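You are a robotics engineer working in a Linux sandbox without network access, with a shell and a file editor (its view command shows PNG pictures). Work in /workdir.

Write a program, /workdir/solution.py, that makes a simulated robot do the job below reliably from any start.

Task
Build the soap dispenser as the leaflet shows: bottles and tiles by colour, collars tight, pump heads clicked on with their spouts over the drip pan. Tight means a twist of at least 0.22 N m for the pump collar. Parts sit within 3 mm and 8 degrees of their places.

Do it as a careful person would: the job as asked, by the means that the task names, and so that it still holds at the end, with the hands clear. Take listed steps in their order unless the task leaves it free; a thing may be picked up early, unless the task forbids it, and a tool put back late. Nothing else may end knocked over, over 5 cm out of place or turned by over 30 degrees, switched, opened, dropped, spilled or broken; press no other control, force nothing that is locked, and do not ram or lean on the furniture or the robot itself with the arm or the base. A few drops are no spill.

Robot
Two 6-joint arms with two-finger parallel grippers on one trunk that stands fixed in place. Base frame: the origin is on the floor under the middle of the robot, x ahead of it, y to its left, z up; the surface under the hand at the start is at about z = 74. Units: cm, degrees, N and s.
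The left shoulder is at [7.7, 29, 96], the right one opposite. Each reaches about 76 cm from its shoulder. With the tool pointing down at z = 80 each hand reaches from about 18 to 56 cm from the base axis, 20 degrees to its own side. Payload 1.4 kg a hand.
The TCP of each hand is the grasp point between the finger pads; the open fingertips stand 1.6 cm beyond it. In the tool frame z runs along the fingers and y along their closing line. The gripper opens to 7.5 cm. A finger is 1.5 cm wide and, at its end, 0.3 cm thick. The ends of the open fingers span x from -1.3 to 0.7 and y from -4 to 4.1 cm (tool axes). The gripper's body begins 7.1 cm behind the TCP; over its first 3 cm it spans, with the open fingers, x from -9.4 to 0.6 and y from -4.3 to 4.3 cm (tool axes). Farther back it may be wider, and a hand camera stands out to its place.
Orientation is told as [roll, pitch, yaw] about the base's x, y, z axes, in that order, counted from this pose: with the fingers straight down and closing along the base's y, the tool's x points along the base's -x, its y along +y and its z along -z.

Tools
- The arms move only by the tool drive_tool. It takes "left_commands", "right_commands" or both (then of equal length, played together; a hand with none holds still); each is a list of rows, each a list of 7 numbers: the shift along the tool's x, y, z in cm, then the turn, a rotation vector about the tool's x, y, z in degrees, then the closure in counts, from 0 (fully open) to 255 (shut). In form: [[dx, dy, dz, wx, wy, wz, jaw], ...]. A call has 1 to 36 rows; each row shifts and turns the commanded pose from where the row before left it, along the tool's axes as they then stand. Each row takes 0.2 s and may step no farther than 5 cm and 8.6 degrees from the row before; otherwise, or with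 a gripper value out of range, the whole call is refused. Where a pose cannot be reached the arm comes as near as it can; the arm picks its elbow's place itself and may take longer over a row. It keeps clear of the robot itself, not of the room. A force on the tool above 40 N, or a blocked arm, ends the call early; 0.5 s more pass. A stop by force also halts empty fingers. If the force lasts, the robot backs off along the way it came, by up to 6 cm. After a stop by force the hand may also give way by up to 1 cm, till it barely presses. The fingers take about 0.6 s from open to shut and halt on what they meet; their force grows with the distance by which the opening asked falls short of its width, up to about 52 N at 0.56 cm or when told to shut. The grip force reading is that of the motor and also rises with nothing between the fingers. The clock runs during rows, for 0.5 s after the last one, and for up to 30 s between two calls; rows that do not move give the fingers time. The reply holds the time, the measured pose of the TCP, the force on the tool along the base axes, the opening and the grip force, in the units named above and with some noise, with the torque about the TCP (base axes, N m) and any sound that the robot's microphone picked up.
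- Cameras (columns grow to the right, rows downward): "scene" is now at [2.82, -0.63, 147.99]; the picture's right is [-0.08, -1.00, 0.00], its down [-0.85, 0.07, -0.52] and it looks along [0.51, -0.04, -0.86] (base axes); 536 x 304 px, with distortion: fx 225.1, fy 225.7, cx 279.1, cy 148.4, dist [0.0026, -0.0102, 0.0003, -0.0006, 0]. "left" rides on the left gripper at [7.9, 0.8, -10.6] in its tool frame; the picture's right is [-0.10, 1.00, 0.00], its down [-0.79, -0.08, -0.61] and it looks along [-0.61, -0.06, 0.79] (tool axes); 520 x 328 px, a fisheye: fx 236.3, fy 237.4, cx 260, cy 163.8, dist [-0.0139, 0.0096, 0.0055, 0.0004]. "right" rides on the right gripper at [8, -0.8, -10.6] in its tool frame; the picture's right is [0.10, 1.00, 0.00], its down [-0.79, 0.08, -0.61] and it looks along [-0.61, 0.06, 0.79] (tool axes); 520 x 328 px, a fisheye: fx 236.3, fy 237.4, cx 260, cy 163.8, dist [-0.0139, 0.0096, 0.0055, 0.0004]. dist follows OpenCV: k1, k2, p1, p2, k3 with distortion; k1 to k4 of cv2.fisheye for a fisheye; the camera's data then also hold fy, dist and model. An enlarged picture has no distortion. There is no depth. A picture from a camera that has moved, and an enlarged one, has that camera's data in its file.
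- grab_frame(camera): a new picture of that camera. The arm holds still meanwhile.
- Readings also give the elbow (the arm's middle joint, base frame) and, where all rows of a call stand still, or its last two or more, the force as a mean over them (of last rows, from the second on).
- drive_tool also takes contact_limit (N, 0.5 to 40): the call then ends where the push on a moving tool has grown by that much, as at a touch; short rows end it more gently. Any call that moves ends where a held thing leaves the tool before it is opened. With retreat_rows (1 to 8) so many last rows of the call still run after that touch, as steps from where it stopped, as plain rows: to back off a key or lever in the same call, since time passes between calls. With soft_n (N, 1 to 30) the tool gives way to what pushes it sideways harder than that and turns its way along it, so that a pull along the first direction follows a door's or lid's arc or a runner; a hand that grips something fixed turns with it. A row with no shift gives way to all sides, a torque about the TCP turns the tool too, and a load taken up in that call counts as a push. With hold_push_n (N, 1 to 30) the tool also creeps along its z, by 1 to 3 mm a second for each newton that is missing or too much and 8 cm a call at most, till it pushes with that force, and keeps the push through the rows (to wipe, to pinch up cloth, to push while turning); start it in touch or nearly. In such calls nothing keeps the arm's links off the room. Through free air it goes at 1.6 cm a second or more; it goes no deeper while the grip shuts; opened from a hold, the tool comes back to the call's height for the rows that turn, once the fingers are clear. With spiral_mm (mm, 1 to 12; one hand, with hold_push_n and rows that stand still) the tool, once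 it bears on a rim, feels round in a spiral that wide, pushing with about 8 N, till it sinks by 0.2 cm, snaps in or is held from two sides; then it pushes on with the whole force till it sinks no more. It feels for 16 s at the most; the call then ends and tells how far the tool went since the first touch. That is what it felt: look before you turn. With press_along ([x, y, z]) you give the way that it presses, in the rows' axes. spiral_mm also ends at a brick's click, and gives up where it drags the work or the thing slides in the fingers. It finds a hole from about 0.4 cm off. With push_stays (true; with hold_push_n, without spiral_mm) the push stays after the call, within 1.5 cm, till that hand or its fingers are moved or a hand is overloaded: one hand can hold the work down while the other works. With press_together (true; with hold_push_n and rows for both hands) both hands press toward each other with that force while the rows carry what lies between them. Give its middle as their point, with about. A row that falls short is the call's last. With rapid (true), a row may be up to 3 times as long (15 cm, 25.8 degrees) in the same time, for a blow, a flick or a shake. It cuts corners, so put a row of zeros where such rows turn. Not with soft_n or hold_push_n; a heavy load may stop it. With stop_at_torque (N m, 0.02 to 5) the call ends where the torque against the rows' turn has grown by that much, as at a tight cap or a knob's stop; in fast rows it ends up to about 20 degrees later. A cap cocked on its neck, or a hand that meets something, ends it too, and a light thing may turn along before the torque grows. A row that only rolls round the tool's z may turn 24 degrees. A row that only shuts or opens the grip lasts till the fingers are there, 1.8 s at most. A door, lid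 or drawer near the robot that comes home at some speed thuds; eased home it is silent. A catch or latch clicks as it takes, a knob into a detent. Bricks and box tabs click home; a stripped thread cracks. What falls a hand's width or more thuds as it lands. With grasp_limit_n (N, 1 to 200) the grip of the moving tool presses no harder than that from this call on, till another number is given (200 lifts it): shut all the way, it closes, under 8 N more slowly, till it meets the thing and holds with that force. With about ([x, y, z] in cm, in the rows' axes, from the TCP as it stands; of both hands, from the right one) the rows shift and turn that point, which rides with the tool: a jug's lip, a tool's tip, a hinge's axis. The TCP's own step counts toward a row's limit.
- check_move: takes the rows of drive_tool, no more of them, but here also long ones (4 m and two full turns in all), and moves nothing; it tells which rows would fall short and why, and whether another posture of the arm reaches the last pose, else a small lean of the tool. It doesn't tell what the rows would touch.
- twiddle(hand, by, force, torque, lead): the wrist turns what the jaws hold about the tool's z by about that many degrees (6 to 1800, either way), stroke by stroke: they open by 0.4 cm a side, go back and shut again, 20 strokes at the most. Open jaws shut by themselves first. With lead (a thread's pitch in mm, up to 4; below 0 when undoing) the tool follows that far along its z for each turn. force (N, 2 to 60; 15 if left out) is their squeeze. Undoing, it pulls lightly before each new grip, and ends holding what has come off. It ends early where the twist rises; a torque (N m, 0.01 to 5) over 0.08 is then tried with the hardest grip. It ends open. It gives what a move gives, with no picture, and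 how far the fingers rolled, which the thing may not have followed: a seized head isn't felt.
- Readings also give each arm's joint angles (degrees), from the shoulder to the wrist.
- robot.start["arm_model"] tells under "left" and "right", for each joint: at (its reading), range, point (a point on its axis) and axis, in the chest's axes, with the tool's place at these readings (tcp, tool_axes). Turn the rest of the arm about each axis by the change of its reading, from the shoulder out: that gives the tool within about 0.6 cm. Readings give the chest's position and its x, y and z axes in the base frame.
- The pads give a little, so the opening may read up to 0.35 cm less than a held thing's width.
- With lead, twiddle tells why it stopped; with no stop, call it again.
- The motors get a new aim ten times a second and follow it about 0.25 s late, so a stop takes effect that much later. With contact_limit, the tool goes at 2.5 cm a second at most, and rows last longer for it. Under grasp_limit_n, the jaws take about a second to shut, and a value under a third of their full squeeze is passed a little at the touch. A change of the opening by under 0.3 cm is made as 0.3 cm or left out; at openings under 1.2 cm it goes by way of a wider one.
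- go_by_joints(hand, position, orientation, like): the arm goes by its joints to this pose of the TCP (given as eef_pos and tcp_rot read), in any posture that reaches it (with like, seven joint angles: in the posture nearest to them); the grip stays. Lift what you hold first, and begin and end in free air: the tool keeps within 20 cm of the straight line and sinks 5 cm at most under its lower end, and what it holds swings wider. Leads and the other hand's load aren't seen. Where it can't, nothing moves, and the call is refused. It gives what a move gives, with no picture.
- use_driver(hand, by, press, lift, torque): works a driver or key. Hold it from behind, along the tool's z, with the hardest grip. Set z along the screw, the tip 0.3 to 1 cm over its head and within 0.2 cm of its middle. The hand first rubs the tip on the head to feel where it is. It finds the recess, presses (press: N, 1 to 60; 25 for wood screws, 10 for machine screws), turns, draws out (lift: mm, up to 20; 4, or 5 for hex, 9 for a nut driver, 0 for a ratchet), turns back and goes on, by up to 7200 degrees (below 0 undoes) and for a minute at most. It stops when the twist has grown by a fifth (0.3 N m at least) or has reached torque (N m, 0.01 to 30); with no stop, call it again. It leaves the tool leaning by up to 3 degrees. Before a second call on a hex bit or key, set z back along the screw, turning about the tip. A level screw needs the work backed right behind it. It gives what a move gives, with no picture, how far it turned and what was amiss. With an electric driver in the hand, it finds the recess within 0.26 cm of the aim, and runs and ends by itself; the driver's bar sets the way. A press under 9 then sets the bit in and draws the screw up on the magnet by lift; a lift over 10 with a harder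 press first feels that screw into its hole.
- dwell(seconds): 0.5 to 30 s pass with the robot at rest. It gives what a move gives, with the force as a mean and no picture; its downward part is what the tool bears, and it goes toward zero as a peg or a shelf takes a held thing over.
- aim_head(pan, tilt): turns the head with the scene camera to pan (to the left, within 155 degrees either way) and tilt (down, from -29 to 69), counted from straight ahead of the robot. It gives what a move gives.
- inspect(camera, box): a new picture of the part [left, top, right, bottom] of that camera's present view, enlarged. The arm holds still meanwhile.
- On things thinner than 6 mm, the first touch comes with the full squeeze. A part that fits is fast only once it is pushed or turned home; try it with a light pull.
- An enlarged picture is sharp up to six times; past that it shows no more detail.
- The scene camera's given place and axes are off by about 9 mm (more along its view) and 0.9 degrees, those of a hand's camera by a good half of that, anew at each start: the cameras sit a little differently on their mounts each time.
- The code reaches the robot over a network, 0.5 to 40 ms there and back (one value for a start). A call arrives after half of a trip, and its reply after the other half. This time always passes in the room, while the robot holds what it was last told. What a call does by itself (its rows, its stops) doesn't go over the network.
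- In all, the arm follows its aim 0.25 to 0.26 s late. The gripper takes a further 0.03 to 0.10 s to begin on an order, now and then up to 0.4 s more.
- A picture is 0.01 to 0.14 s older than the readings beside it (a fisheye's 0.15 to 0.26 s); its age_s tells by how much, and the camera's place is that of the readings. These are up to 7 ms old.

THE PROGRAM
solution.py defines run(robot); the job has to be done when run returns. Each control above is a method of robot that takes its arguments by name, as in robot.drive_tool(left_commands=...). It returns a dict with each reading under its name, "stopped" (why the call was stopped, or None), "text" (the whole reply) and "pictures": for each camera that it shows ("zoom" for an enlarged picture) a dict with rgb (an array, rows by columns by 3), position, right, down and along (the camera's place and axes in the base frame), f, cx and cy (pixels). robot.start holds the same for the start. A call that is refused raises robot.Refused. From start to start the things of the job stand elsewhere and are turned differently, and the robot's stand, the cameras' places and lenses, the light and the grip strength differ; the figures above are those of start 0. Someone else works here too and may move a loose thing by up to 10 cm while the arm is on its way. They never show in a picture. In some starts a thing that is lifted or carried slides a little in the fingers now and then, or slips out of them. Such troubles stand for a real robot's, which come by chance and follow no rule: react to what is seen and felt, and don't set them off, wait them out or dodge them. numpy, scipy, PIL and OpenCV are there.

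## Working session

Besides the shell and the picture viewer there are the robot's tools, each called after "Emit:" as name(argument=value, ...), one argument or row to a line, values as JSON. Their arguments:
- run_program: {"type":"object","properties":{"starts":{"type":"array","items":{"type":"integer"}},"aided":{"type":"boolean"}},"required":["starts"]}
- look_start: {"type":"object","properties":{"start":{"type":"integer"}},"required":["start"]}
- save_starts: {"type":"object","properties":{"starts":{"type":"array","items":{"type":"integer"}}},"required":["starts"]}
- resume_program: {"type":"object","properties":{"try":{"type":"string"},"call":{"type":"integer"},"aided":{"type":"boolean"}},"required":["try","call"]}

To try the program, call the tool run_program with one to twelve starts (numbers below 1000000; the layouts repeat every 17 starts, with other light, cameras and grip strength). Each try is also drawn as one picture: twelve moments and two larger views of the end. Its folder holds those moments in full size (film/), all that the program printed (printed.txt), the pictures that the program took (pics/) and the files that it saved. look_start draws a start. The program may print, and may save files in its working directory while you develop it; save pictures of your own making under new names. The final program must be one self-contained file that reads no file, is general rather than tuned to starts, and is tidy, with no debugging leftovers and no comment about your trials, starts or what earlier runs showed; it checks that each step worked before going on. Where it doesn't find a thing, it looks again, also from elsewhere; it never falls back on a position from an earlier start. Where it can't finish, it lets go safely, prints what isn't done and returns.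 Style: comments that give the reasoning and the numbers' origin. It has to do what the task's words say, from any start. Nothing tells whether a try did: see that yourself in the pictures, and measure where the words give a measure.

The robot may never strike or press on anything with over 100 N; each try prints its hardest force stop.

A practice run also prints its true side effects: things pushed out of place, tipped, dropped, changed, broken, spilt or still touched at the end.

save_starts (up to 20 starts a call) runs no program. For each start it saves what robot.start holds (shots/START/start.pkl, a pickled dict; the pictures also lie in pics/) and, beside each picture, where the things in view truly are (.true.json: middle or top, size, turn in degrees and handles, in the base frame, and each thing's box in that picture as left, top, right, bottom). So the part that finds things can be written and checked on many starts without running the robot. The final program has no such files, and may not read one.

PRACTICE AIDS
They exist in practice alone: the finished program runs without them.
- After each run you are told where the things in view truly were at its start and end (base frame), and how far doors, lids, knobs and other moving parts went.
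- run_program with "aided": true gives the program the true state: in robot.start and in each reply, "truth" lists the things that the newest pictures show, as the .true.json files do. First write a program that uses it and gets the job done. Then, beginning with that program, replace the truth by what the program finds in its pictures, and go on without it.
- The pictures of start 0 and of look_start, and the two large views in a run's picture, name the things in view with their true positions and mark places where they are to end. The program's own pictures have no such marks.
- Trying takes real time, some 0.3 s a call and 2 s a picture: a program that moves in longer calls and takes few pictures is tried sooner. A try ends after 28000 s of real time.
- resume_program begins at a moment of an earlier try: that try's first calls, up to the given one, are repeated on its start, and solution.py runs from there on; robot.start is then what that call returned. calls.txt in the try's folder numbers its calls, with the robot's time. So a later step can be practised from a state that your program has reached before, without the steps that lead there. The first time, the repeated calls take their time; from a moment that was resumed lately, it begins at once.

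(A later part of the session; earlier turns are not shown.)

```bash
cd /workdir && cat src/find.py; cat tmp/load.py tmp/ov.sh tmp/sec.sh ck.sh; ls runs | tail -20
```

```text
# ----------------------------------------------------------------------------
# Finding things anywhere on the table
# ----------------------------------------------------------------------------

TABLE_TOP = 74.0  # as the task gives it


def on_level(view, pixels, z):
    """Where the rays through the pixels meet the level z."""
    eye, rays = view.T[:3, 3], view.rays(pixels)
    return eye + rays * ((z - eye[2]) / np.minimum(rays[:, 2:], -1e-3))


def panorama(robot):
    """One large picture of all that the arms can reach, joined from six enlarged ones."""
    whole = View(robot.grab_frame(camera='scene')['pictures']['scene'])
    reach = whole.project(np.array([(x, side * y, TABLE_TOP + z) for side in (1, -1)
                                    for x, y, z in ((19, 58, 0), (78, 50, 12))]))
    low, high = reach.min(0), reach.max(0)
    size = min(((high - low) / (3, 2) / whole.size).max(), 0.3) * whole.size
    low = np.clip((low + high) / 2 - size * (1.5, 1), 0.04 * size, whole.size - size * (3.04, 2.04))
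    pieces = []
    for place in itertools.product(range(3), range(2)):
        box = np.r_[low + size * place - 0.03 * size, low + size * place + 1.03 * size]
        picture = robot.inspect(camera='scene', box=[*map(float, box)])['pictures']['zoom']
        # Each picture has its own exposure; the whole one serves as the measure.
        left, top, right, bottom = box.round().astype(int)
        gain = whole.rgb[top:bottom, left:right].mean((0, 1)) / picture['rgb'].mean((0, 1))
        pieces.append((View(picture), gain))
    focal = np.mean([view.focal for view, _ in pieces])
    origin = np.max([view.centre / view.focal * focal for view, _ in pieces], 0)
    extent = np.max([(view.size - view.centre) / view.focal * focal for view, _ in pieces], 0) + origin
    rgb = np.zeros((*extent.astype(int)[::-1], 3), np.float32)
    for view, gain in pieces:
        scale = focal / view.focal
        cv2.warpAffine(np.float32(view.rgb * gain), np.c_[np.diag(scale), origin - scale * view.centre],
                       rgb.shape[1::-1], rgb, borderMode=cv2.BORDER_TRANSPARENT)
    return View(dict(picture, rgb=rgb.clip(0, 255).astype(np.uint8), f=focal,
                     cx=origin[0] + 0.5, cy=origin[1] + 0.5))


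def kit_bodies(kit, order):
    """What is fixed to the mat, with the sockets' dots in the given order of colours."""
    return [(BASE, kit), (MAT, kit)] + [(DOT[c], kit @ pose((0, y, BASE_TOP))) for c, y in zip(order, SOCKET_Y)]


def place_head(view, kit, order, others=()):
    """Sets the head camera's pose right by the kit; gives the share of the kit's rim that it sees."""
    for errors in ([1.0, 1.0, 1.5, 0.9, 0.9, 1.5], [0.1] * 6):  # the task's 9 mm and 0.9 degrees, and more
        H = lever(kit[:3, 3] - view.T[:3, 3]) @ np.kron(np.eye(2), view.T[:3, :3])
        fit = Fit([view], kit_bodies(kit, order), list(others), pose(kit[:3, 3]), H @ spread(errors) @ H.T)
        note('place_head', fit.delta, fit.support, fit.count, fit=fit)  #DBG
        view.T = inv(fit.motion) @ view.T
    return fit.support if fit.count > 100 else 0.0


def find_kit(view):
    """The kit's pose and its dots' colours from left to right, or None. Sets the view right."""
    hues, dots = tint(view.image)[..., 1:], []
    level = TABLE_TOP + MAT_THICKNESS + BASE_TOP
    for colour, depth in itertools.product(COLOURS, (0.55, 0.3)):  # strong light makes a dot pale
        hue = TINTS[PAINT[colour], 1:]
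        like = (hues @ hue > depth * hue @ hue) & (hues @ hue > 0.7 * np.linalg.norm(hue) * np.linalg.norm(hues, axis=2))
        _, _, stats, middles = cv2.connectedComponentsWithStats(like.astype(np.uint8))
        for p, pixels in zip(on_level(view, middles[1:], level), stats[1:, cv2.CC_STAT_AREA]):
            area = pixels * np.sum((p - view.T[:3, 3]) ** 2) / view.focal.prod()
            if 1.8 < area < 8:  # a dot measures 4.5 square cm
                dots.append((colour, p))
    rows = []
    for row in itertools.permutations(dots, 3):
        order, (left, middle, right) = zip(*row)
        flaw = abs(np.linalg.norm(left - right) - 2 * PITCH) + np.linalg.norm(left + right - 2 * middle)
        if len(set(order)) == 3 and left[1] > right[1] and flaw < 2:
            rows.append((flaw, order, middle, math.degrees(math.atan2(right[0] - left[0], left[1] - right[1]))))
    told = view.T
    for _, order, middle, yaw in sorted(rows, key=lambda row: row[0])[:20]:
        kit, view.T = pose(middle - (0, 0, BASE_TOP), rot([0, 0, yaw])), told
        if place_head(view, kit, order) > 0.55:
            # The kit lies level on the table, which tells the camera's tilt and height. Its other
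            # errors cannot be told from the kit's own place, so they stay as the robot gives them.
            back = spin(yaw_of(told @ inv(view.T)))
            back[:2, 3] = told[:2, 3] - apply(back, view.T[:3, 3])[:2]
            view.T = back @ view.T
            return back @ kit, order
    view.T = told
    return None


def ground(kit, p):
    """The height of the mat or the table at a point."""
    x, y = (p[:2] - kit[:2, 3]) @ kit[:2, :2]
    return kit[2, 3] - MAT_THICKNESS * (not (MAT_LO[0] < x < MAT_HI[0] and MAT_LO[1] < y < MAT_HI[1]))


def leeway(kit, solids, T):
    """How far a thing at T may be from lying flat (cm and degrees): across the mat's edge it can lean."""
    corners = apply(T, np.vstack([s.box for s in solids]))
    feet = corners[corners[:, 2] < corners[:, 2].min() + 1.2]
    flat = len({ground(kit, p + d) for p in feet for d in ((0.4, 0.4, 0), (-0.4, -0.4, 0))}) == 1
    return (0.05, 0.3, 0.3) if flat else (0.4, 8, 8)


class Finder:
    """Searches a view for solids that lie on the table, among the edges that known bodies leave unexplained."""
    SECTORS, CELL = 16, 8.0  # edge directions told apart; cm over which a thing looks much the same

    def __init__(self, view, kit):
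        self.view, self.kit = view, kit
        gx, gy = (cv2.Sobel(view.image, cv2.CV_32F, *d) for d in ((1, 0), (0, 1)))
        strongest = (gx ** 2 + gy ** 2).argmax(2)[..., None]
        gx, gy = (np.take_along_axis(g, strongest, 2)[..., 0] for g in (gx, gy))
        v, u = np.nonzero(cv2.Canny(gx.astype(np.int16), gy.astype(np.int16), 14, 24, L2gradient=True))
        across = np.c_[gx[v, u], gy[v, u]] / np.hypot(gx[v, u], gy[v, u])[:, None]
        self.uv, self.across = np.tile(np.c_[u, v], (2, 1)), np.vstack([across, -across])
        # At half size: where the picture has another colour than the bare mat or table.
        tints = tint(cv2.copyMakeBorder(view.image, 0, 2, 0, 2, cv2.BORDER_REPLICATE)[:view.size[1] + 1:2, :view.size[0] + 1:2])
        pixels = 2.0 * np.indices(tints.shape[:2])[::-1].reshape(2, -1).T
        paint = cast([(MAT, kit)], view.T[:3, 3], view.rays(pixels))[1].reshape(tints.shape[:2])
        self.covered = np.ones(paint.shape, np.float32)
        for bare in (paint == PAINT['mat'], paint == PAINT['table']):
            if bare.any():
                unlike = np.linalg.norm((tints[bare] - np.median(tints[bare], 0)) / [0.3, 0.05, 0.05], axis=1)
                self.covered[bare] = np.clip(unlike - 1, 0, 1)

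    def sector(self, across):
        return np.rint(np.arctan2(across[:, 1], across[:, 0]) * self.SECTORS / (2 * np.pi)).astype(int) % self.SECTORS

    def evidence(self, paint, known):
        """For each edge direction, a half-size picture of where a thing of that paint may end."""
        view = self.view
        inner, beyond = (cast(known, view.T[:3, 3], view.rays(self.uv + k * self.across))[1] for k in (-3, 3))
        # In front of a known body, only a vivid thing of another colour can be told from it.
        new = np.isin(inner, [PAINT['mat'], PAINT['table']]) & (inner == beyond)
        new |= (inner != paint) & (list(PAINTS)[paint] in COLOURS)
        maps = np.zeros((self.SECTORS, *(view.size[::-1] // 2 + 1)), np.float32)
        for some in np.array_split(np.nonzero(new)[0], new.sum() // 20000 + 1) if new.any() else ():
            edges = dict(uv=self.uv[some].astype(float), across=self.across[some], beyond=beyond[some],
                         paint=np.full(len(some), paint), crease=np.zeros(len(some), bool))
            marks = np.minimum(edge_marks(view, edges, 1)[0].max(1) / 0.6, 1)
            u, v = (self.uv[some] // 2).T
            for turn, share in ((-1, 0.8), (0, 1), (1, 0.8)):
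                np.maximum.at(maps, ((self.sector(edges['across']) + turn) % self.SECTORS, v, u), share * marks)
        return np.array([np.maximum(cv2.dilate(m, np.ones((3, 3))), 0.7 * cv2.dilate(m, np.ones((5, 5)))) for m in maps])

    def guesses(self, maps, solids, rest):
        """Scores and poses in which the solids' outline would lie on unexplained edges."""
        view, limit, busy = self.view, np.array(maps.shape[:0:-1]) - 1, (maps > 0.5).sum(0)
        shown = [s for s in solids if not s.mute]
        core = np.vstack([s.middle + share * (s.corners[::len(s.corners) // 8] - s.middle)
                          for s in shown if s.paint == shown[0].paint for share in (0.25, 0.6)])
        corners = apply(rest.pose, np.vstack([s.box for s in shown]))
        radius, height = np.linalg.norm(corners[:, :2], axis=1).max(), corners[:, 2].max()
        cube = np.array(list(itertools.product((-1, 1), (-1, 1), (0, 1))))
        for x, y in itertools.product(np.arange(-25, 24, self.CELL), np.arange(-52, 53, self.CELL)):
            p = apply(self.kit, (x, y, 0))
            p[2] = ground(self.kit, p)
            if rest.leaning and len({ground(self.kit, p + 0.8 * self.CELL * d) for d in cube}) == 1:
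                continue
            middle = p + (0, 0, height / 2)
            anchor = view.project(middle)
            span = (view.project(middle + cube * (0.55 * self.CELL, 0.55 * self.CELL, 0)) - anchor) // 2
            low, high = span.min(0).astype(int), span.max(0).astype(int)
            box = view.project(p + cube * (radius, radius, height)) // 2
            (left, top), (right, bottom) = np.clip([box.min(0) + low, box.max(0) + high], 0, limit).astype(int)
            if not view.shows(anchor, -20) or busy[top:bottom, left:right].sum() < 8 * np.ptp(box, axis=0).sum():
                continue
            shifts = np.mgrid[low[0]:high[0] + 2:2, low[1]:high[1] + 2:2].reshape(2, -1).T
            poses = [pose(p) @ spin(yaw) @ rest.pose for yaw in rest.yaws(min(15, 40 / radius))]  # 7 mm at the rim
            scores = np.zeros((len(poses), len(shifts)))
            for score, T in zip(scores, poses):
                edges = outline(view, [(solids, T)], [(rest.stand, T)], gap=max(4, 1.2 * radius), whole=True)
                if len(edges['uv']) >= 10:
                    (u, v), (i, j) = (np.clip((pixels // 2).astype(int) + shifts[:, None], 0, limit).T
                                      for pixels in (edges['uv'], view.project(apply(T, core))))
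                    outward = edges['across'] * np.where(edges['paint'] == PAINT['other'], -1, 1)[:, None]  # holes
                    score += maps[self.sector(outward)[:, None], v, u].mean(0) * np.minimum(self.covered[j, i].mean(0) / 0.6, 1)
            places = on_level(view, anchor + 2 * shifts, middle[2])
            while scores.max() > 0.35:
                k, n = np.unravel_index(scores.argmax(), scores.shape)
                there = on_level(view, anchor + 2 * shifts[n], ground(self.kit, places[n]) + height / 2)[0]
                yield scores[k, n], pose(there - middle) @ poses[k]
                scores[:, np.linalg.norm(places - places[n], axis=1) < max(radius, 2.3)] = 0

    def find(self, solids, rests, known, most=1):
        """The poses of up to so many such things, each with the one of the rests that it lies in."""
        middles, maps = np.array([s.middle for s in solids]), self.evidence(solids[0].paint, known)
        guesses = [(score, T, rest) for rest in rests for score, T in self.guesses(maps, solids, rest)
                   if clearance(apply(T, middles)[None], known)[0] > -0.1
                   and (not rest.leaning or leeway(self.kit, solids, T)[1] > 1)]
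        fits = []
        for score, T, rest in sorted(guesses, key=lambda guess: -guess[0])[:3 + 4 * most]:
            if any(apart(T, U)[0] < 0.5 and rank > 0.55 for rank, U, _ in fits):
                continue
            loose = leeway(self.kit, solids, T)
            for spreads in ([0.6, 0.6, *loose, 12], [0.2, 0.2, *loose, 4]):
                fit = Fit([self.view], [(solids + rest.stand, T)], known, pose(apply(T, middles[0])), spread(spreads), small=True)
                T = fit.motion @ T
            note('guess', score, T[:3, 3], yaw_of(T), fit.delta, fit.support, fit.score, fit.count)  #DBG
            if fit.support > 0.5 and fit.support * score > 0.4 and fit.count >= 12:
                fits.append((fit.score * score ** 2, T, rest))
        found = []
        for _, T, rest in sorted(fits, key=lambda fit: -fit[0]):
            if len(found) < most and clearance(apply(T, middles)[None], [(solids, U) for U, _ in found])[0] > 0.2:
                found.append((T, rest))
        return found
import os; os.environ['OMP_NUM_THREADS']='1'; os.environ['OPENBLAS_NUM_THREADS']='1'
import json
for f in ('src/geo.py','src/vision.py','src/model.py','src/parts.py','src/find.py','src/hand.py','src/job.py','src/build.py','src/debug.py','tmp/dbg.py','tmp/ba.py'): exec(compile(open(f).read(),f,'exec'))
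def note(*a,**k): pass
class FakeRobot:
    def __init__(s,st):
        s.start=pickle.load(open(f'shots/{st}/start.pkl','rb')); tr={}
        for c in('scene','left','right'):
            for t in json.load(open(f'shots/{st}/pics/000_{c}.true.json'))['things']: tr[(t['name'],round(t['centre'][0]),round(t['centre'][1]))]=t
        s.truth=list(tr.values())
import glob
def replay(run,n):
    a=pickle.load(open(f'runs/{run}/f{n:03d}.pkl','rb')); V=[]
    for call,meta,T in a['views']:
        fs=sorted((x for x in glob.glob(f'runs/{run}/pics/*.png') if not os.path.basename(x).startswith('000')),key=lambda x:int(os.path.basename(x).split('_')[0]))
        cs=[int(l.split()[0]) for l in open(f'runs/{run}/calls.txt') if 'grab' in l or 'inspect' in l]
        f=[fs[len(fs)-len(cs)+cs.index(call)]]
        V.append(View(dict(meta,rgb=cv2.imread(f[0])[...,::-1]),T))
    dec=lambda B:[(eval(k),T) for k,T in B]
    return V,dec(a['bodies']),dec(a['others']),a['pivot'],a['prior']
def ckload(run,n):
    class R: pass
    return restore(R(),open(f'runs/{run}/ck{n}.pkl','rb').read())
def cks(run,word): return [int(l.split()[2]) for l in open(f'runs/{run}/say.txt') if 'CHECKPOINT' in l and word in l]
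#!/bin/sh
grep -E "=====|RESULT|TROUBLE|BLOCKED|SLID|STROKES|ROOM|CHECKP" /workdir/runs/$1/say.txt | sed "s/ \+/ /g; s/CHECKPOINT/CK/; s/cpu.*//; s/final //; s/tilts //" | cut -c1-${2:-130}
#!/bin/sh
# sec.sh run t0 t1 [exclude regex] [width]
awk -v a=$2 -v b=$3 '$1>=a && $1<=b' /workdir/runs/$1/say.txt | grep -vE "${4:-guess|   >|travel|place_head}" | sed "s/ \+/ /g; s/\[ /[/g; s/ \]/]/g; s/('stops so far', '[^']*')//" | cut -c1-${5:-170}
#!/bin/sh
# ck.sh run n : writes tmp/ck.py with the checkpoint embedded
python3 -c "
import base64;print('import base64\nST = base64.b64decode(%r)' % base64.b64encode(open('/workdir/runs/$1/ck$2.pkl','rb').read()))
print('''def run(robot):
    robot = Counted(robot)
    job = restore(robot, ST)
    try:
        job.build()
    except Trouble as why:
        print(why)
    job.finish()''')" > /workdir/tmp/ck.py
/workdir/mk.sh /workdir/tmp/ck.py
015_start7
015_start8
016_start10
016_start11
016_start12
016_start13
016_start14
017_start0
017_start2
018_start2
019_start2
020_start2
021_start0
021_start1
021_start10
021_start12
021_start14
021_start16
021_start3
021_start8
```

```bash
cd /workdir && tmp/ov.sh 021_start10 150 | head -70; cat runs/021_start10/printed.txt | head -30
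```

```text
73 CK 39 green tile 
73 ===== green tile right True 28.01 28.0 cost 6.41 [39.45 -2.75 76.45] 
97 SLID [ 0.09 -0. -0.35 0.17 -10.87 0.12] 
106 BLOCKED 0 
118 BLOCKED 1 
131 BLOCKED 2 
144 BLOCKED 3 
146 TROUBLE green tile it does not go in 
151 SLID [ 0.11 0.02 0.42 0.12 -2.54 0.36] 
164 RESULT green tile True [-0.05 0. -0.04 -0.1 13.13 0.35] 
166 CK 161 green tile 
166 ===== green tile left True 29.05 42.0 cost 7.08 [39.45 -2.75 76.45] 
201 SLID [-0.13 0.01 0.01 0.51 7.99 1.05] 
201 BLOCKED 0 
205 SLID [-0.13 -0.01 0.15 -0.34 2.65 -0.22] 
207 SLID [-0.02 0. -0.02 -0.46 2.98 -0.28] 
211 SLID [-0.08 -0.01 0.14 -0.19 3.33 -0.11] 
218 RESULT green tile True [ 0.09 -0.05 0.05 0.06 -11.15 -0.06] 
218 TROUBLE green tile it does not sit right 
223 CK 224 green tile 
223 ===== green tile left True 39.15 28.0 cost 6.28 [39.45 -2.75 76.45] 
246 RESULT green tile True [ 0.04 0.04 0.02 -0.06 -0.13 0.06] 
246 CK 256 orange tile 
246 ===== orange tile right True 28.0 28.0 cost 7.0 [ 39.63 -15.95 76.45] 
272 SLID [-0.13 -0.03 -0.19 0.25 -9.28 0.32] 
283 BLOCKED 0 
293 BLOCKED 1 
301 BLOCKED 2 
310 BLOCKED 3 
312 TROUBLE orange tile it does not go in 
320 SLID [-0.2 0.01 -0.14 -0.13 7.25 0. ] 
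330 BLOCKED 0 
333 RESULT orange tile True [ 0.37 -0.26 -0.54 -2.52 -4.04 -2.22] 
336 CK 359 orange tile 
336 ===== orange tile right True 32.49 28.0 cost 8.13 [ 39.63 -15.95 76.45] 
339 TROUBLE orange tile the arm was stopped: None 
342 CK 365 orange tile 
342 ===== orange tile right True 17.79 20.0 cost 15.41 [ 39.63 -15.95 76.45] 
346 TROUBLE orange tile the orange tile is not where it was 
350 CK 370 orange tile 
370 ===== orange tile right True 28.0 28.0 cost 5.7 [ 39.63 -15.95 76.45] 
383 TROUBLE orange tile the orange tile is not where it was 
386 CK 390 orange tile 
393 ===== orange tile right True 28.0 28.0 cost 7.43 [ 39.63 -15.95 76.45] 
402 TROUBLE orange tile the orange tile is not where it was 
405 CK 403 orange tile 
412 ===== orange tile right True 28.0 28.0 cost 7.91 [ 39.63 -15.95 76.45] 
422 TROUBLE orange tile the orange tile is not where it was 
425 CK 416 orange tile 
431 ===== orange tile right True 35.0 35.0 cost 7.88 [ 39.63 -15.95 76.45] 
441 TROUBLE orange tile the orange tile is not where it was 
444 CK 429 orange tile 
451 ===== orange tile right True 28.0 28.0 cost 7.78 [ 39.63 -15.95 76.45] 
460 TROUBLE orange tile the orange tile is not where it was 
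green tile: it does not go in
green tile: it does not sit right
orange tile: it does not go in
orange tile: the arm was stopped: None
orange tile: the orange tile is not where it was
orange tile: the orange tile is not where it was
orange tile: the orange tile is not where it was
orange tile: the orange tile is not where it was
orange tile: the orange tile is not where it was
orange tile: the orange tile is not where it was
Not done: pink tile, orange tile, drip pan, green bottle, pink bottle, orange bottle, yoke, green pump insert, pink pump insert, orange pump insert, green collar, pink collar, orange collar, green pump head, pink pump head, orange pump head
```

```bash
cd /workdir && tmp/ov.sh 021_start14 150 | head -50
```

```text
69 CK 38 green tile 
69 ===== green tile left True 28.01 28.0 cost 5.45 [50.37 6.23 76.45] 
82 SLID [ 0.15 0. -0.34 0.06 -10.79 0.01] 
92 BLOCKED 0 
105 BLOCKED 1 
118 BLOCKED 2 
132 BLOCKED 3 
133 TROUBLE green tile it does not go in 
151 RESULT green tile True [ 0.1 -0.04 0.22 -0.02 -0.86 -0.11] 
154 CK 162 green tile 
154 ===== green tile left True 28.94 28.0 cost 5.49 [50.37 6.23 76.45] 
176 RESULT green tile True [ 0.03 -0.03 0.02 -0.12 -0.02 0.36] 
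176 CK 191 pink tile 
176 ===== pink tile left True 20.02 20.0 cost 5.41 [50.36 -0.37 76.45] 
199 RESULT pink tile True [-0. -0.06 0.04 -0.06 -0.18 -0.04] 
199 CK 214 orange tile 
199 ===== orange tile left True 28.01 28.0 cost 5.45 [50.35 -6.97 76.45] 
227 RESULT orange tile True [ 0.04 -0.05 0.02 0.04 -0.06 0.2 ] 
227 CK 246 drip pan 
227 ===== drip pan left True 0.05 0.0 cost 5.05 [47.06 -0.36 76.45] 
258 RESULT drip pan True [-0.01 -0. 0.05 0.31 0.03 0. ] 
258 CK 276 pink bottle 
258 ===== pink bottle left True 28.11 28.0 cost 4.86 [54.16 -0.37 76.45] 
281 BLOCKED 0 
284 SLID [-0.15 -0. -0.11 -0.1 0.3 0.08] 
290 BLOCKED 1 
303 BLOCKED 2 
317 BLOCKED 3 
319 TROUBLE pink bottle it does not go in 
336 RESULT pink bottle True [ 0.05 0.14 0.07 -0. -0.29 -0.04] 
340 CK 379 pink bottle 
340 ===== pink bottle left True 28.7 28.0 cost 4.93 [54.16 -0.37 76.45] 
366 BLOCKED 0 
369 SLID [-0.17 -0. -0.03 -0.12 0.51 0.31] 
383 RESULT pink bottle True [ 0. 0.01 0.04 -0.03 -0.42 0.14] 
383 CK 438 orange bottle 
383 ===== orange bottle left True 35.72 35.0 cost 5.8 [54.15 -6.97 76.45] 
416 BLOCKED 0 
430 BLOCKED 1 
444 BLOCKED 2 
448 SLID [-0.06 0. 0.06 -1.07 2.72 -1.96] 
459 BLOCKED 3 
461 TROUBLE orange bottle it does not go in 
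466 SLID [-0. 0.01 -0.07 0.73 3.84 1.06] 
476 RESULT orange bottle True [0. 0.07 0.12 0.35 0.44 0.08] 
480 CK 560 orange bottle 
480 ===== orange bottle left True 35.16 35.0 cost 5.68 [54.15 -6.97 76.45] 
506 BLOCKED 0 
515 BLOCKED 1 
528 RESULT orange bottle True [ 0.02 0.04 -0.01 0.09 -0.11 -0.39] 
```

```bash
cd /workdir && tmp/sec.sh 021_start14 262 340 'guess|travel|place_head|locate' 200 | head -70
```

```text
268 > l 21 [55.43 16.95 89.22] lag [0.07 -0.02 0.05] [-0.01 0.11 -0.36] F [-0.01 -0.19 1.96] M [0.02 0.06 0.] w 4.04 0.0 
268 fit pink bottle [-0.02 0.17 0.07 0.05 -0.28 -0.53] [0.02 0.01 0.03 0.12 0.15 0.36] sup 0.98 score 0.77 225 [f212]
268 fit pink bottle [-0.02 0.17 0.07 0.05 -0.27 -0.53] [0.02 0.01 0.03 0.12 0.15 0.36] sup 0.98 score 0.77 225 [f213]
268 pick miss [0.28 -0.23 4.27] 0.38 
270 > l 7 [55.15 17.07 85.04] lag [0.03 -0.01 0.03] [0.23 0.2 0.35] F [1.08 -1.15 1.51] M [0.02 0.03 0.04] w 4.04 0.0 
270 fit pink bottle [0. 0.01 -0.03 -0. -0.03 0.31] [0.02 0.01 0.02 0.1 0.12 0.4] sup 0.99 score 0.78 245 [f215]
270 fit pink bottle [-0. 0.01 -0.02 0.01 -0.11 0.39] [0.02 0.01 0.02 0.13 0.21 0.44] sup 0.99 score 0.78 241 [f216]
270 pick miss [0.02 -0.03 0.02] 0.36 
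272 > l 2 [55.14 16.95 84.95] lag [0. -0.08 -0.11] [0.05 0.21 -0.04] F [0.27 -0.03 0.51] M [0.06 0.03 -0.01] w 2.38 28.4 {'grasp_limit_n': 30} 
274 > l 6 [55.04 17.05 88.25] lag [-0.11 -0.07 -0.29] [0.06 0.34 -0.14] F [0.1 0. -2.82] M [0. -0.01 0.01] w 2.38 29.2 
278 > l 15 [53.95 -0.33 89.67] lag [0.06 -0.04 -0.29] [0.36 0.53 -0.12] F [0.68 -1.02 -2.22] M [0. -0.02 0.] w 2.38 28.4 
278 fit pink bottle [-0.12 -0. -0.11 -0.1 -0.07 0.03] [0.03 0.01 0.03 0.27 0.25 0.33] sup 0.98 score 0.71 196 [f218]
278 fit pink bottle [-0.15 -0.01 -0.1 -0.15 0.24 0.01] [0.03 0.01 0.04 0.29 0.31 0.35] sup 0.99 score 0.75 200 [f219]
280 > l 6 [53.85 -0.38 88.38] lag [0.01 -0.07 0.04] [-0.12 0.04 0.32] F [-0.05 -0.13 -0.9] M [0.02 0.01 0.04] w 2.38 28.7 
280 fit pink bottle [-0.12 -0. -0.11 -0.11 -0.01 0.07] [0.03 0.01 0.03 0.26 0.25 0.32] sup 0.96 score 0.68 202 [f221]
280 fit pink bottle [-0.15 -0. -0.11 -0.13 0.27 0.05] [0.03 0.01 0.04 0.29 0.29 0.35] sup 0.97 score 0.74 199 [f222]
280 align [0.04 -0.03 0.15 -0.09 0.01 0.34] 
280 TRUTH [('pink refill bottle', [52.7, 0.0, 83.7], -90.0, 0), ('green refill bottle', [66.8, 32.0, 76.3], -152.0, 90)] 
281 > l 9 [53.86 -0.4 88.3] lag [0.02 -0.1 2.18] [-0.12 -0.06 0.22] F [-1. 1. 0.] M [0.02 -0.04 0.01] w 2.38 28.5 {'contact_limit': 12} stopped in row 2 (left hand): the force on the tool changed by a
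281 fit pink bottle [-0.13 -0. -0.11 -0.12 0.15 0.06] [0.03 0.01 0.03 0.26 0.24 0.32] sup 0.96 score 0.68 197 [f224]
281 fit pink bottle [-0.15 -0. -0.11 -0.15 0.26 0.04] [0.03 0.01 0.04 0.29 0.29 0.34] sup 0.94 score 0.73 194 [f225]
281 felt [0.07 -0.05 1.86 -0.12 -0.04 0.33] seen [0.08 -0.04 1.92 -0.12 0.06 0.26] 
281 BLOCKED 0 
281 TRUTH [('pink refill bottle', [52.7, 0.0, 83.7], -90.0, 0), ('green refill bottle', [66.8, 32.0, 76.3], -152.0, 90)] 
282 > l 3 [53.83 -0.35 88.75] lag [-0.02 0.05 -0.09] [0.06 0.06 -0.05] F [-3.36 2.16 -1.53] M [0.01 -0.01 -0.01] w 2.38 29.0 
284 > l 6 [53.75 -0.23 88.1] lag [-0.04 0.13 -0.14] [0.25 0.18 0.1] F [4.11 -3.32 0.76] M [0.01 0.03 0.04] w 2.38 29.0 
284 fit pink bottle [-0.12 -0. -0.11 -0.09 0.02 0.07] [0.03 0.01 0.03 0.27 0.26 0.33] sup 0.95 score 0.66 196 [f227]
284 fit pink bottle [-0.15 -0. -0.11 -0.1 0.3 0.08] [0.03 0.01 0.04 0.29 0.28 0.35] sup 0.97 score 0.74 205 [f228]
284 SLID [-0.15 -0. -0.11 -0.1 0.3 0.08] 
284 align [-0.1 0.15 -0.13 0.22 0.39 -0.04] 
286 > l 6 [53.64 -0.19 88.1] lag [-0.13 0.17 -0.14] [0.12 -0.01 0.12] F [5.86 -4.98 0.05] M [0.02 0.05 0.01] w 2.38 28.6 
286 fit pink bottle [-0. -0. -0. -0.06 0.03 -0.01] [0.03 0.01 0.03 0.27 0.24 0.33] sup 0.95 score 0.7 203 [f230]
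286 fit pink bottle [-0. -0. 0. -0.08 0.05 -0.03] [0.03 0.01 0.04 0.3 0.3 0.36] sup 0.95 score 0.7 201 [f231]
286 align [-0.11 0.2 -0.15 0.14 0.03 0.15] 
288 > l 6 [53.81 -0.29 88.17] lag [0.05 0.05 -0.08] [0.14 0.22 0.15] F [-3.08 1.68 -0.72] M [0.02 -0.02 0.03] w 2.38 28.8 
288 fit pink bottle [-0. -0. -0. -0.03 -0.03 -0.] [0.03 0.01 0.03 0.27 0.23 0.32] sup 0.96 score 0.73 200 [f233]
288 fit pink bottle [0. -0. -0. -0.05 -0.03 -0.01] [0.03 0.01 0.04 0.29 0.29 0.35] sup 0.96 score 0.73 201 [f234]
288 align [-0.01 0.08 -0.01 0.11 0.18 0.13] 
288 TRUTH [('pink refill bottle', [52.6, 0.1, 83.6], -90.0, 0), ('green refill bottle', [66.8, 32.0, 76.3], -152.0, 90)] 
290 > l 9 [53.8 -0.35 87.37] lag [0.02 -0.02 1.1] [0.06 0.33 0.] F [1.6 -0.9 -0.6] M [0. -0.02 0.01] w 2.38 28.7 {'contact_limit': 12} stopped in row 4 (left hand): the force on the tool changed by as
290 fit pink bottle [0. 0. 0. -0.05 0.16 -0.05] [0.03 0.01 0.03 0.3 0.32 0.36] sup 0.96 score 0.7 185 [f236]
290 fit pink bottle [-0. -0. 0.01 -0.12 0.29 -0.1] [0.03 0.01 0.04 0.35 0.41 0.42] sup 0.96 score 0.71 182 [f237]
290 felt [-0.01 0.02 0.94 0.02 0.27 0.03] seen [-0.06 0.06 0.88 0.09 0.48 0.17] 
290 BLOCKED 1 
290 TRUTH [('pink refill bottle', [52.6, 0.1, 82.7], -90.0, 0), ('green refill bottle', [66.8, 32.0, 76.3], -152.0, 90)] 
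292 > l 4 [53.87 -0.32 89.18] lag [0.09 0.04 0.34] [-0.11 -0.13 0.06] F [-7.4 4.76 -2.17] M [0.02 0. 0.01] w 2.38 28.7 
294 > l 6 [53.72 -0.25 88.45] lag [-0.05 0.1 0.21] [0.09 -0.16 -0.18] F [0.2 -0.24 -0.29] M [0.01 0.01 0.02] w 2.38 28.5 
294 fit pink bottle [0. -0. 0. -0.03 -0.06 0.02] [0.03 0.01 0.03 0.26 0.23 0.32] sup 0.97 score 0.75 200 [f239]
294 fit pink bottle [0. -0. -0. -0.03 -0.07 0.02] [0.03 0.01 0.04 0.29 0.29 0.34] sup 0.96 score 0.75 202 [f240]
294 align [0.05 0.13 0.21 0.12 -0.41 -0.22] 
296 > l 6 [53.68 -0.29 88.33] lag [-0.07 0.08 0.1] [0.3 -0.23 -0.14] F [-1.93 1.12 -0.36] M [0.01 0.02 0.01] w 2.38 28.7 
296 fit pink bottle [-0. -0. -0. -0.05 -0.04 -0.01] [0.03 0.01 0.03 0.26 0.23 0.32] sup 0.94 score 0.72 197 [f242]
296 fit pink bottle [-0. -0. -0. -0.07 -0.05 -0.02] [0.03 0.01 0.04 0.29 0.29 0.34] sup 0.94 score 0.73 198 [f243]
296 align [-0.08 0.1 0.09 0.26 -0.14 -0.11] 
298 > l 6 [53.69 -0.29 88.13] lag [-0.07 0.08 -0.1] [0.38 0.13 0.05] F [5.93 -5.17 0.17] M [0.05 0.03 0.02] w 2.38 28.4 
298 fit pink bottle [-0. -0. 0. 0. 0.01 0.05] [0.03 0.01 0.03 0.27 0.23 0.33] sup 0.95 score 0.71 198 [f245]
298 fit pink bottle [-0. -0. 0. 0. 0.01 0.05] [0.03 0.01 0.04 0.3 0.29 0.35] sup 0.95 score 0.71 197 [f246]
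298 align [-0.14 0.15 -0.13 0.39 0.24 -0.06] 
300 > l 6 [53.68 -0.24 88.23] lag [-0.07 0.13 -0.] [0.24 -0.08 0.06] F [3.9 -3.27 0.41] M [0.04 0.02 0.02] w 2.38 29.0 
300 fit pink bottle [-0. 0. -0. -0.01 -0.03 0.04] [0.03 0.01 0.03 0.26 0.23 0.32] sup 0.92 score 0.73 195 [f248]
300 fit pink bottle [0. 0. -0.01 -0.01 -0.05 0.05] [0.03 0.01 0.04 0.29 0.29 0.34] sup 0.92 score 0.73 195 [f249]
300 align [-0.09 0.13 -0. 0.18 -0.06 0.01] 
302 > l 6 [53.71 -0.24 88.19] lag [-0.05 0.12 -0.05] [-0.05 -0.09 -0.11] F [0.35 -0.76 -1.15] M [-0.02 0.01 0.05] w 2.38 29.0 
302 fit pink bottle [-0. -0. -0. -0.02 -0.05 0.03] [0.03 0.01 0.03 0.27 0.23 0.32] sup 0.92 score 0.72 193 [f251]
302 fit pink bottle [0. -0. -0. -0.02 -0.07 0.03] [0.03 0.01 0.04 0.29 0.3 0.34] sup 0.92 score 0.72 194 [f252]
302 align [-0.04 0.13 -0.03 -0.06 -0.09 -0.] 
302 TRUTH [('pink refill bottle', [52.6, 0.2, 83.6], -90.0, 0), ('green refill bottle', [66.8, 32.0, 76.3], -152.0, 90)] 
303 > l 9 [53.74 -0.24 87.78] lag [-0.03 0.08 1.53] [-0.14 -0.18 -0.06] F [-0.2 0. -2.5] M [0.01 -0.02 -0.01] w 2.38 28.6 {'contact_limit': 12} stopped in row 3 (left hand): the force on the tool chan
303 fit pink bottle [0. 0. -0. 0. -0. 0.05] [0.03 0.01 0.03 0.28 0.25 0.34] sup 0.9 score 0.66 192 [f254]
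303 fit pink bottle [0. 0. -0. -0. -0.02 0.05] [0.03 0.01 0.04 0.31 0.32 0.36] sup 0.91 score 0.67 192 [f255]
```

```bash
cd /workdir && tmp/sec.sh 021_start14 69 106 'guess|travel|place_head|locate|   >' 200 | head -24;  tmp/sec.sh 021_start10 90 106 'guess|travel|place_head|locate|   >' 200 | head -20; cat mont.py; grep -c . runs/021_start10/say.txt
```

```text
69 CHECKPOINT 38 green tile cpu 72.94 
69 ===== green tile left final True tilts 28.01 28.0 cost 5.45 [50.37 6.23 76.45] 
72 fit green tile [-0.08 0.23 0.09 0.08 0.01 -0.33] [0.03 0.01 0.02 0.23 0.32 0.46] sup 0.89 score 0.75 168 [f014]
72 fit green tile [-0.08 0.23 0.09 0.08 0.01 -0.34] [0.03 0.01 0.02 0.24 0.32 0.46] sup 0.89 score 0.76 168 [f015]
72 pick miss [-0.19 -0.24 4.16] 0.2 
74 fit green tile [-0.15 0.05 -0.21 -0.04 -0.07 0.15] [0.03 0.01 0.02 0.13 0.15 0.66] sup 0.92 score 0.57 111 [f017]
74 fit green tile [-0.16 0.05 -0.2 -0.05 -0.2 0.28] [0.03 0.01 0.02 0.25 0.32 0.84] sup 0.92 score 0.55 112 [f018]
74 pick miss [0.04 0.06 0.07] 0.2 
80 fit green tile [-0.06 0. -0.07 0.04 0.04 0.04] [0.03 0.01 0.04 0.57 0.58 0.58] sup 0.69 score 0.42 65 [f020]
80 fit green tile [0.17 0.01 -0.37 -0.05 -12.75 0.02] [0.03 0.02 0.07 1.01 0.63 0.48] sup 0.87 score 0.46 91 [f021]
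82 fit green tile [-0.06 -0. -0.07 0.04 0.01 0.07] [0.03 0.01 0.03 0.57 0.58 0.58] sup 0.5 score 0.34 68 [f023]
82 fit green tile [0.15 0. -0.34 0.06 -10.79 0.01] [0.03 0.02 0.07 0.96 0.56 0.47] sup 0.87 score 0.55 122 [f024]
82 SLID [0.15 0. -0.34 0.06 -10.79 0.01] 
82 align [0.15 0.16 0.26 0.13 -10.77 0.12] 
84 fit green tile [0. 0. -0.01 -0.02 -0.08 -0.01] [0.03 0.01 0.04 0.44 0.36 0.38] sup 0.94 score 0.61 130 [f026]
84 fit green tile [0.02 0. -0.03 -0.12 -0.3 -0.09] [0.05 0.02 0.07 0.9 0.61 0.64] sup 0.93 score 0.61 130 [f027]
84 align [-0.07 -0.02 0.57 0.33 0.01 0.29] 
86 fit green tile [-0. 0. -0. -0.01 -0.15 0.] [0.03 0.01 0.04 0.44 0.36 0.38] sup 0.92 score 0.61 132 [f029]
86 fit green tile [0.02 0. -0.03 -0.04 -0.45 -0.03] [0.04 0.02 0.06 0.9 0.59 0.64] sup 0.9 score 0.59 133 [f030]
86 align [-0.05 -0.33 0.31 -0.33 -0.4 -0.1] 
89 fit green tile [0. 0. -0.01 -0.02 -0.06 -0.02] [0.03 0.01 0.04 0.44 0.37 0.39] sup 0.94 score 0.61 127 [f032]
89 fit green tile [0.02 -0. -0.04 -0.12 -0.3 -0.09] [0.05 0.02 0.07 0.89 0.61 0.64] sup 0.93 score 0.61 128 [f033]
89 align [-0.11 -0.07 0.47 0.24 0. 0.16] 
91 fit green tile [0. 0. -0. -0.02 -0. -0.02] [0.03 0.01 0.04 0.44 0.37 0.38] sup 0.93 score 0.61 127 [f035]
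95 fit green tile [-0.12 -0. -0.08 0.03 -0.05 0.1] [0.03 0.01 0.04 0.56 0.57 0.56] sup 0.54 score 0.32 70 [f023]
95 fit green tile [0.1 -0.02 -0.35 -0.37 -12.43 -0.26] [0.03 0.03 0.07 0.97 0.58 0.46] sup 0.7 score 0.4 105 [f024]
97 fit green tile [-0.12 -0. -0.09 0.04 -0.03 0.09] [0.03 0.01 0.04 0.55 0.57 0.56] sup 0.52 score 0.33 80 [f026]
97 fit green tile [0.09 -0. -0.35 0.17 -10.87 0.12] [0.04 0.03 0.07 0.95 0.6 0.46] sup 0.84 score 0.55 125 [f027]
97 SLID [0.09 -0. -0.35 0.17 -10.87 0.12] 
97 align [0.23 0.01 0.39 0.14 -10.78 -0.22] 
100 fit green tile [0. 0. 0. 0.04 -0.1 -0.03] [0.03 0.01 0.04 0.44 0.36 0.37] sup 0.9 score 0.6 134 [f029]
100 fit green tile [0.05 0.05 -0.06 1.23 -0.59 0.73] [0.05 0.01 0.07 0.68 0.6 0.51] sup 0.97 score 0.62 161 [f030]
100 align [-0.14 0.1 0.37 0.18 0.02 0.09] 
102 fit green tile [0.01 0. -0. 0.02 -0.05 -0.02] [0.03 0.01 0.04 0.44 0.36 0.38] sup 0.92 score 0.61 128 [f032]
102 fit green tile [0.01 0.02 -0. 0.88 -0.1 0.54] [0.05 0.01 0.08 0.74 0.66 0.55] sup 0.92 score 0.6 141 [f033]
102 align [0.03 -0.09 0.48 0.14 0.08 0.08] 
104 fit green tile [0.01 0. 0. 0.01 -0.03 -0.02] [0.03 0.01 0.04 0.44 0.36 0.38] sup 0.92 score 0.62 137 [f035]
104 fit green tile [0.02 0.02 -0.02 0.67 -0.24 0.4] [0.05 0.01 0.07 0.75 0.66 0.56] sup 0.91 score 0.61 136 [f036]
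104 align [0.03 -0. 0.5 0.33 0.06 0.19] 
104 TRUTH [('green name tile', [38.9, -3.4, 79.7], -90.0, 11), ('orange name tile', [32.5, 15.2, 76.4], -90.0, 0)] 
106 fit green tile [0.01 0. 0. 0.02 -0.07 -0.01] [0.03 0.01 0.04 0.44 0.36 0.38] sup 0.92 score 0.62 135 [f038]
106 fit green tile [0.01 0.03 0. 0.95 -0.08 0.59] [0.05 0.01 0.07 0.73 0.64 0.54] sup 0.91 score 0.6 144 [f039]
106 felt [-0.09 -0.1 1.72 0.17 0.25 0.19] seen [-0.1 -0.11 1.68 0.18 0.31 0.22] 
106 BLOCKED 0 
import sys
from PIL import Image
def mont(files,out,cols=2,scale=1.0):
    ims=[Image.open(f).convert('RGB') for f in files]
    ims=[i.resize((int(i.width*scale),int(i.height*scale)),Image.LANCZOS) for i in ims]
    w=max(i.width for i in ims);h=max(i.height for i in ims)
    rows=(len(ims)+cols-1)//cols
    M=Image.new('RGB',(w*cols,h*rows))
    for k,i in enumerate(ims): M.paste(i,((k%cols)*w,(k//cols)*h))
    M.save(out)
if __name__=='__main__':
    mont(sys.argv[4:],sys.argv[1],int(sys.argv[2]),float(sys.argv[3]))
855
```

```bash
cd /workdir && tmp/sec.sh 021_start10 318 402 'guess|travel|place_head|locate' 220 | tail -42
```

```text
336 > r 6 [32.5 15.44 84.67] lag [-0.15 -0.14 -0.38] [-0.31 0.07 0.36] F [-0.16 0.34 -2.43] M [0.02 -0.05 -0.03] w 6.23 0.1 
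336 CHECKPOINT 359 orange tile cpu 95.8 
336 ===== orange tile right final True tilts 32.49 28.0 cost 8.13 [39.63 -15.95 76.45] 
338 > r 6 [32.71 15.36 80.79] lag [-0.15 -0.23 -0.26] [-0.25 0.42 0.47] F [-1.23 -4.79 0.79] M [-0.08 0.03 0.01] w 5.93 0.1 
338 fit orange tile [-0.3 0.06 -0.03 -0.04 -0. -0.24] [0.07 0.02 0.05 0.31 0.36 1.] sup 0.45 score 0.27 64 [f279]
338 fit orange tile [-0.31 0.06 -0.03 -0.03 -0. -0.24] [0.07 0.02 0.05 0.31 0.36 1.03] sup 0.45 score 0.27 63 [f280]
338 pick miss [0.23 -0.39 3.76] 0.76 
339 > r 7 [32.58 15.48 79.18] lag [-0. -0.19 2.2] [-0.13 -0.07 0.16] F [0. 0.7 0.8] M [0.02 0.05 0.01] w 5.93 0.0 
339 TROUBLE orange tile the arm was stopped: None 
340 > l 3 [27.07 47.04 100.88] lag [0.05 0.04 -0.08] [-0.04 0.29 -0.13] F [2.77 1.12 1.32] M [0.02 0.06 0.03] w 5.22 0.0 
342 > r 6 [32.52 15.51 82.98] lag [0.03 -0.02 -0.24] [-0.15 0.12 -0.07] F [0.03 -1.62 -2.29] M [0. 0.01 0.01] w 5.93 0.0 
342 CHECKPOINT 365 orange tile cpu 96.42 
342 ===== orange tile right final True tilts 17.79 20.0 cost 15.41 [39.63 -15.95 76.45] 
346 > r 19 [32.93 15.61 81.03] lag [0.07 0.16 -0.07] [-0. 0.01 -0.38] F [-3.04 -4.4 0.86] M [-0.02 0.03 -0.07] w 2.06 0.0 
346 fit orange tile [0.08 -0.66 -0.01 -0.02 0.01 4.3] [0.01 0.06 0.07 0.32 0.35 0.42] sup 0.22 score 0.16 29 [f282]
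346 fit orange tile [0.08 -0.66 -0. -0.01 0. 4.38] [0.01 0.06 0.07 0.32 0.35 0.44] sup 0.22 score 0.18 29 [f283]
346 TROUBLE orange tile the orange tile is not where it was 
348 > l 3 [27.07 47.04 100.88] lag [0.05 0.04 -0.08] [-0.04 0.29 -0.13] F [2.95 1.59 1.44] M [0.01 0.03 0.01] w 5.22 0.1 
350 > r 6 [32.78 15.41 85.03] lag [0.01 0.03 -0.18] [-0.1 0.11 -0.34] F [1.21 2.79 -1.79] M [-0.01 -0.01 -0.04] w 2.06 0.0 
350 CHECKPOINT 370 orange tile cpu 97.07 
356 > r 31 [27.03 -47.06 100.88] lag [-0.04 0.01 -0.08] [0.11 0.12 -0.19] F [2.36 -1.92 1.63] M [-0.01 -0.02 -0.01] w 2.06 0.1 
356 FOUND pink tile [32.81 23.64 74.9] 0.7 0.01 
363 > l 13 [22.75 18.46 98.9] lag [-0.02 0.03 0.] [-0.05 0.26 -0.31] F [0.93 0.24 -0.05] M [0. 0.02 -0.06] w 5.22 0.0 
366 > l 9 [38.32 18.93 98.95] lag [0.09 0.07 0.04] [-0.12 -0.07 -0.09] F [-1.49 0.25 -0.32] M [0. -0.04 -0.04] w 5.22 0.1 
370 > l 12 [19.69 -0.23 98.87] lag [0.16 -0.06 0.03] [-0.28 0.26 -0.16] F [0.6 -0.83 -0.23] M [-0.01 0. -0.03] w 5.22 0.1 
370 FOUND orange tile [33.54 15.29 74.89] 14.05 0.01 
370 ===== orange tile right final True tilts 28.0 28.0 cost 5.7 [39.63 -15.95 76.45] 
376 > l 20 [27.05 47.09 101.13] lag [0.01 0.02 0.09] [0.13 0.02 0.12] F [-1.11 -0.82 -0.77] M [0.03 -0.02 0.01] w 5.22 0.0 
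383 > r 32 [33.03 15.18 82.] lag [-0.21 -0.01 0.04] [0.01 0.19 0.13] F [1.5 2.68 0.71] M [0. 0. 0.02] w 5.98 0.1 
383 fit orange tile [-1.08 -0.02 -0.01 0.07 0.01 -11.55] [0.07 0.04 0.06 0.31 0.34 0.7] sup 0.34 score 0.13 69 [f290]
383 fit orange tile [-1.09 0. -0. 0.01 -0.01 -11.88] [0.07 0.03 0.06 0.31 0.34 0.69] sup 0.35 score 0.2 73 [f291]
383 TROUBLE orange tile the orange tile is not where it was 
384 > l 3 [27.06 47.1 101.14] lag [0.02 0.02 0.09] [0.13 0.02 0.12] F [-0.33 -0.54 0.29] M [0.08 0.05 0.03] w 5.22 0.0 
386 > r 6 [33.13 15.13 85.69] lag [-0.06 -0.08 -0.16] [-0.01 0.2 0.03] F [0.01 0.05 -1.88] M [0.05 0.01 0.02] w 5.98 0.1 
386 CHECKPOINT 390 orange tile cpu 104.0 
393 > r 31 [26.63 -46.95 101.11] lag [-0.35 -0.01 0.05] [-0.17 -0.02 -0.24] F [2.71 -2.37 1.95] M [-0.01 0.02 -0.04] w 5.98 0.1 
393 FOUND orange tile [34.34 15.57 74.9] 2.6 0.0 
393 ===== orange tile right final True tilts 28.0 28.0 cost 7.43 [39.63 -15.95 76.45] 
402 > r 32 [34.11 15.64 82.06] lag [0.14 0.07 0.1] [0.13 -0.13 -0.08] F [-0.16 0.7 1.29] M [-0.02 0.05 0.02] w 5.98 0.1 
402 fit orange tile [-0.43 0.1 -0. -0.01 0.01 -0.51] [0.06 0.03 0.06 0.31 0.35 0.76] sup 0.14 score 0.07 18 [f295]
402 fit orange tile [-1.73 -0.3 -0. -0.01 -0.01 -0.5] [0.07 0.03 0.06 0.31 0.35 0.7] sup 0.34 score 0.23 66 [f296]
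402 TROUBLE orange tile the orange tile is not where it was 
```

```bash
cd /workdir && python3 mont.py tmp/m.png 2 0.9 runs/021_start14/f017.jpg runs/021_start14/f023.jpg runs/021_start10/f026.jpg runs/021_start10/f295.jpg
```

```text
(no output)
```

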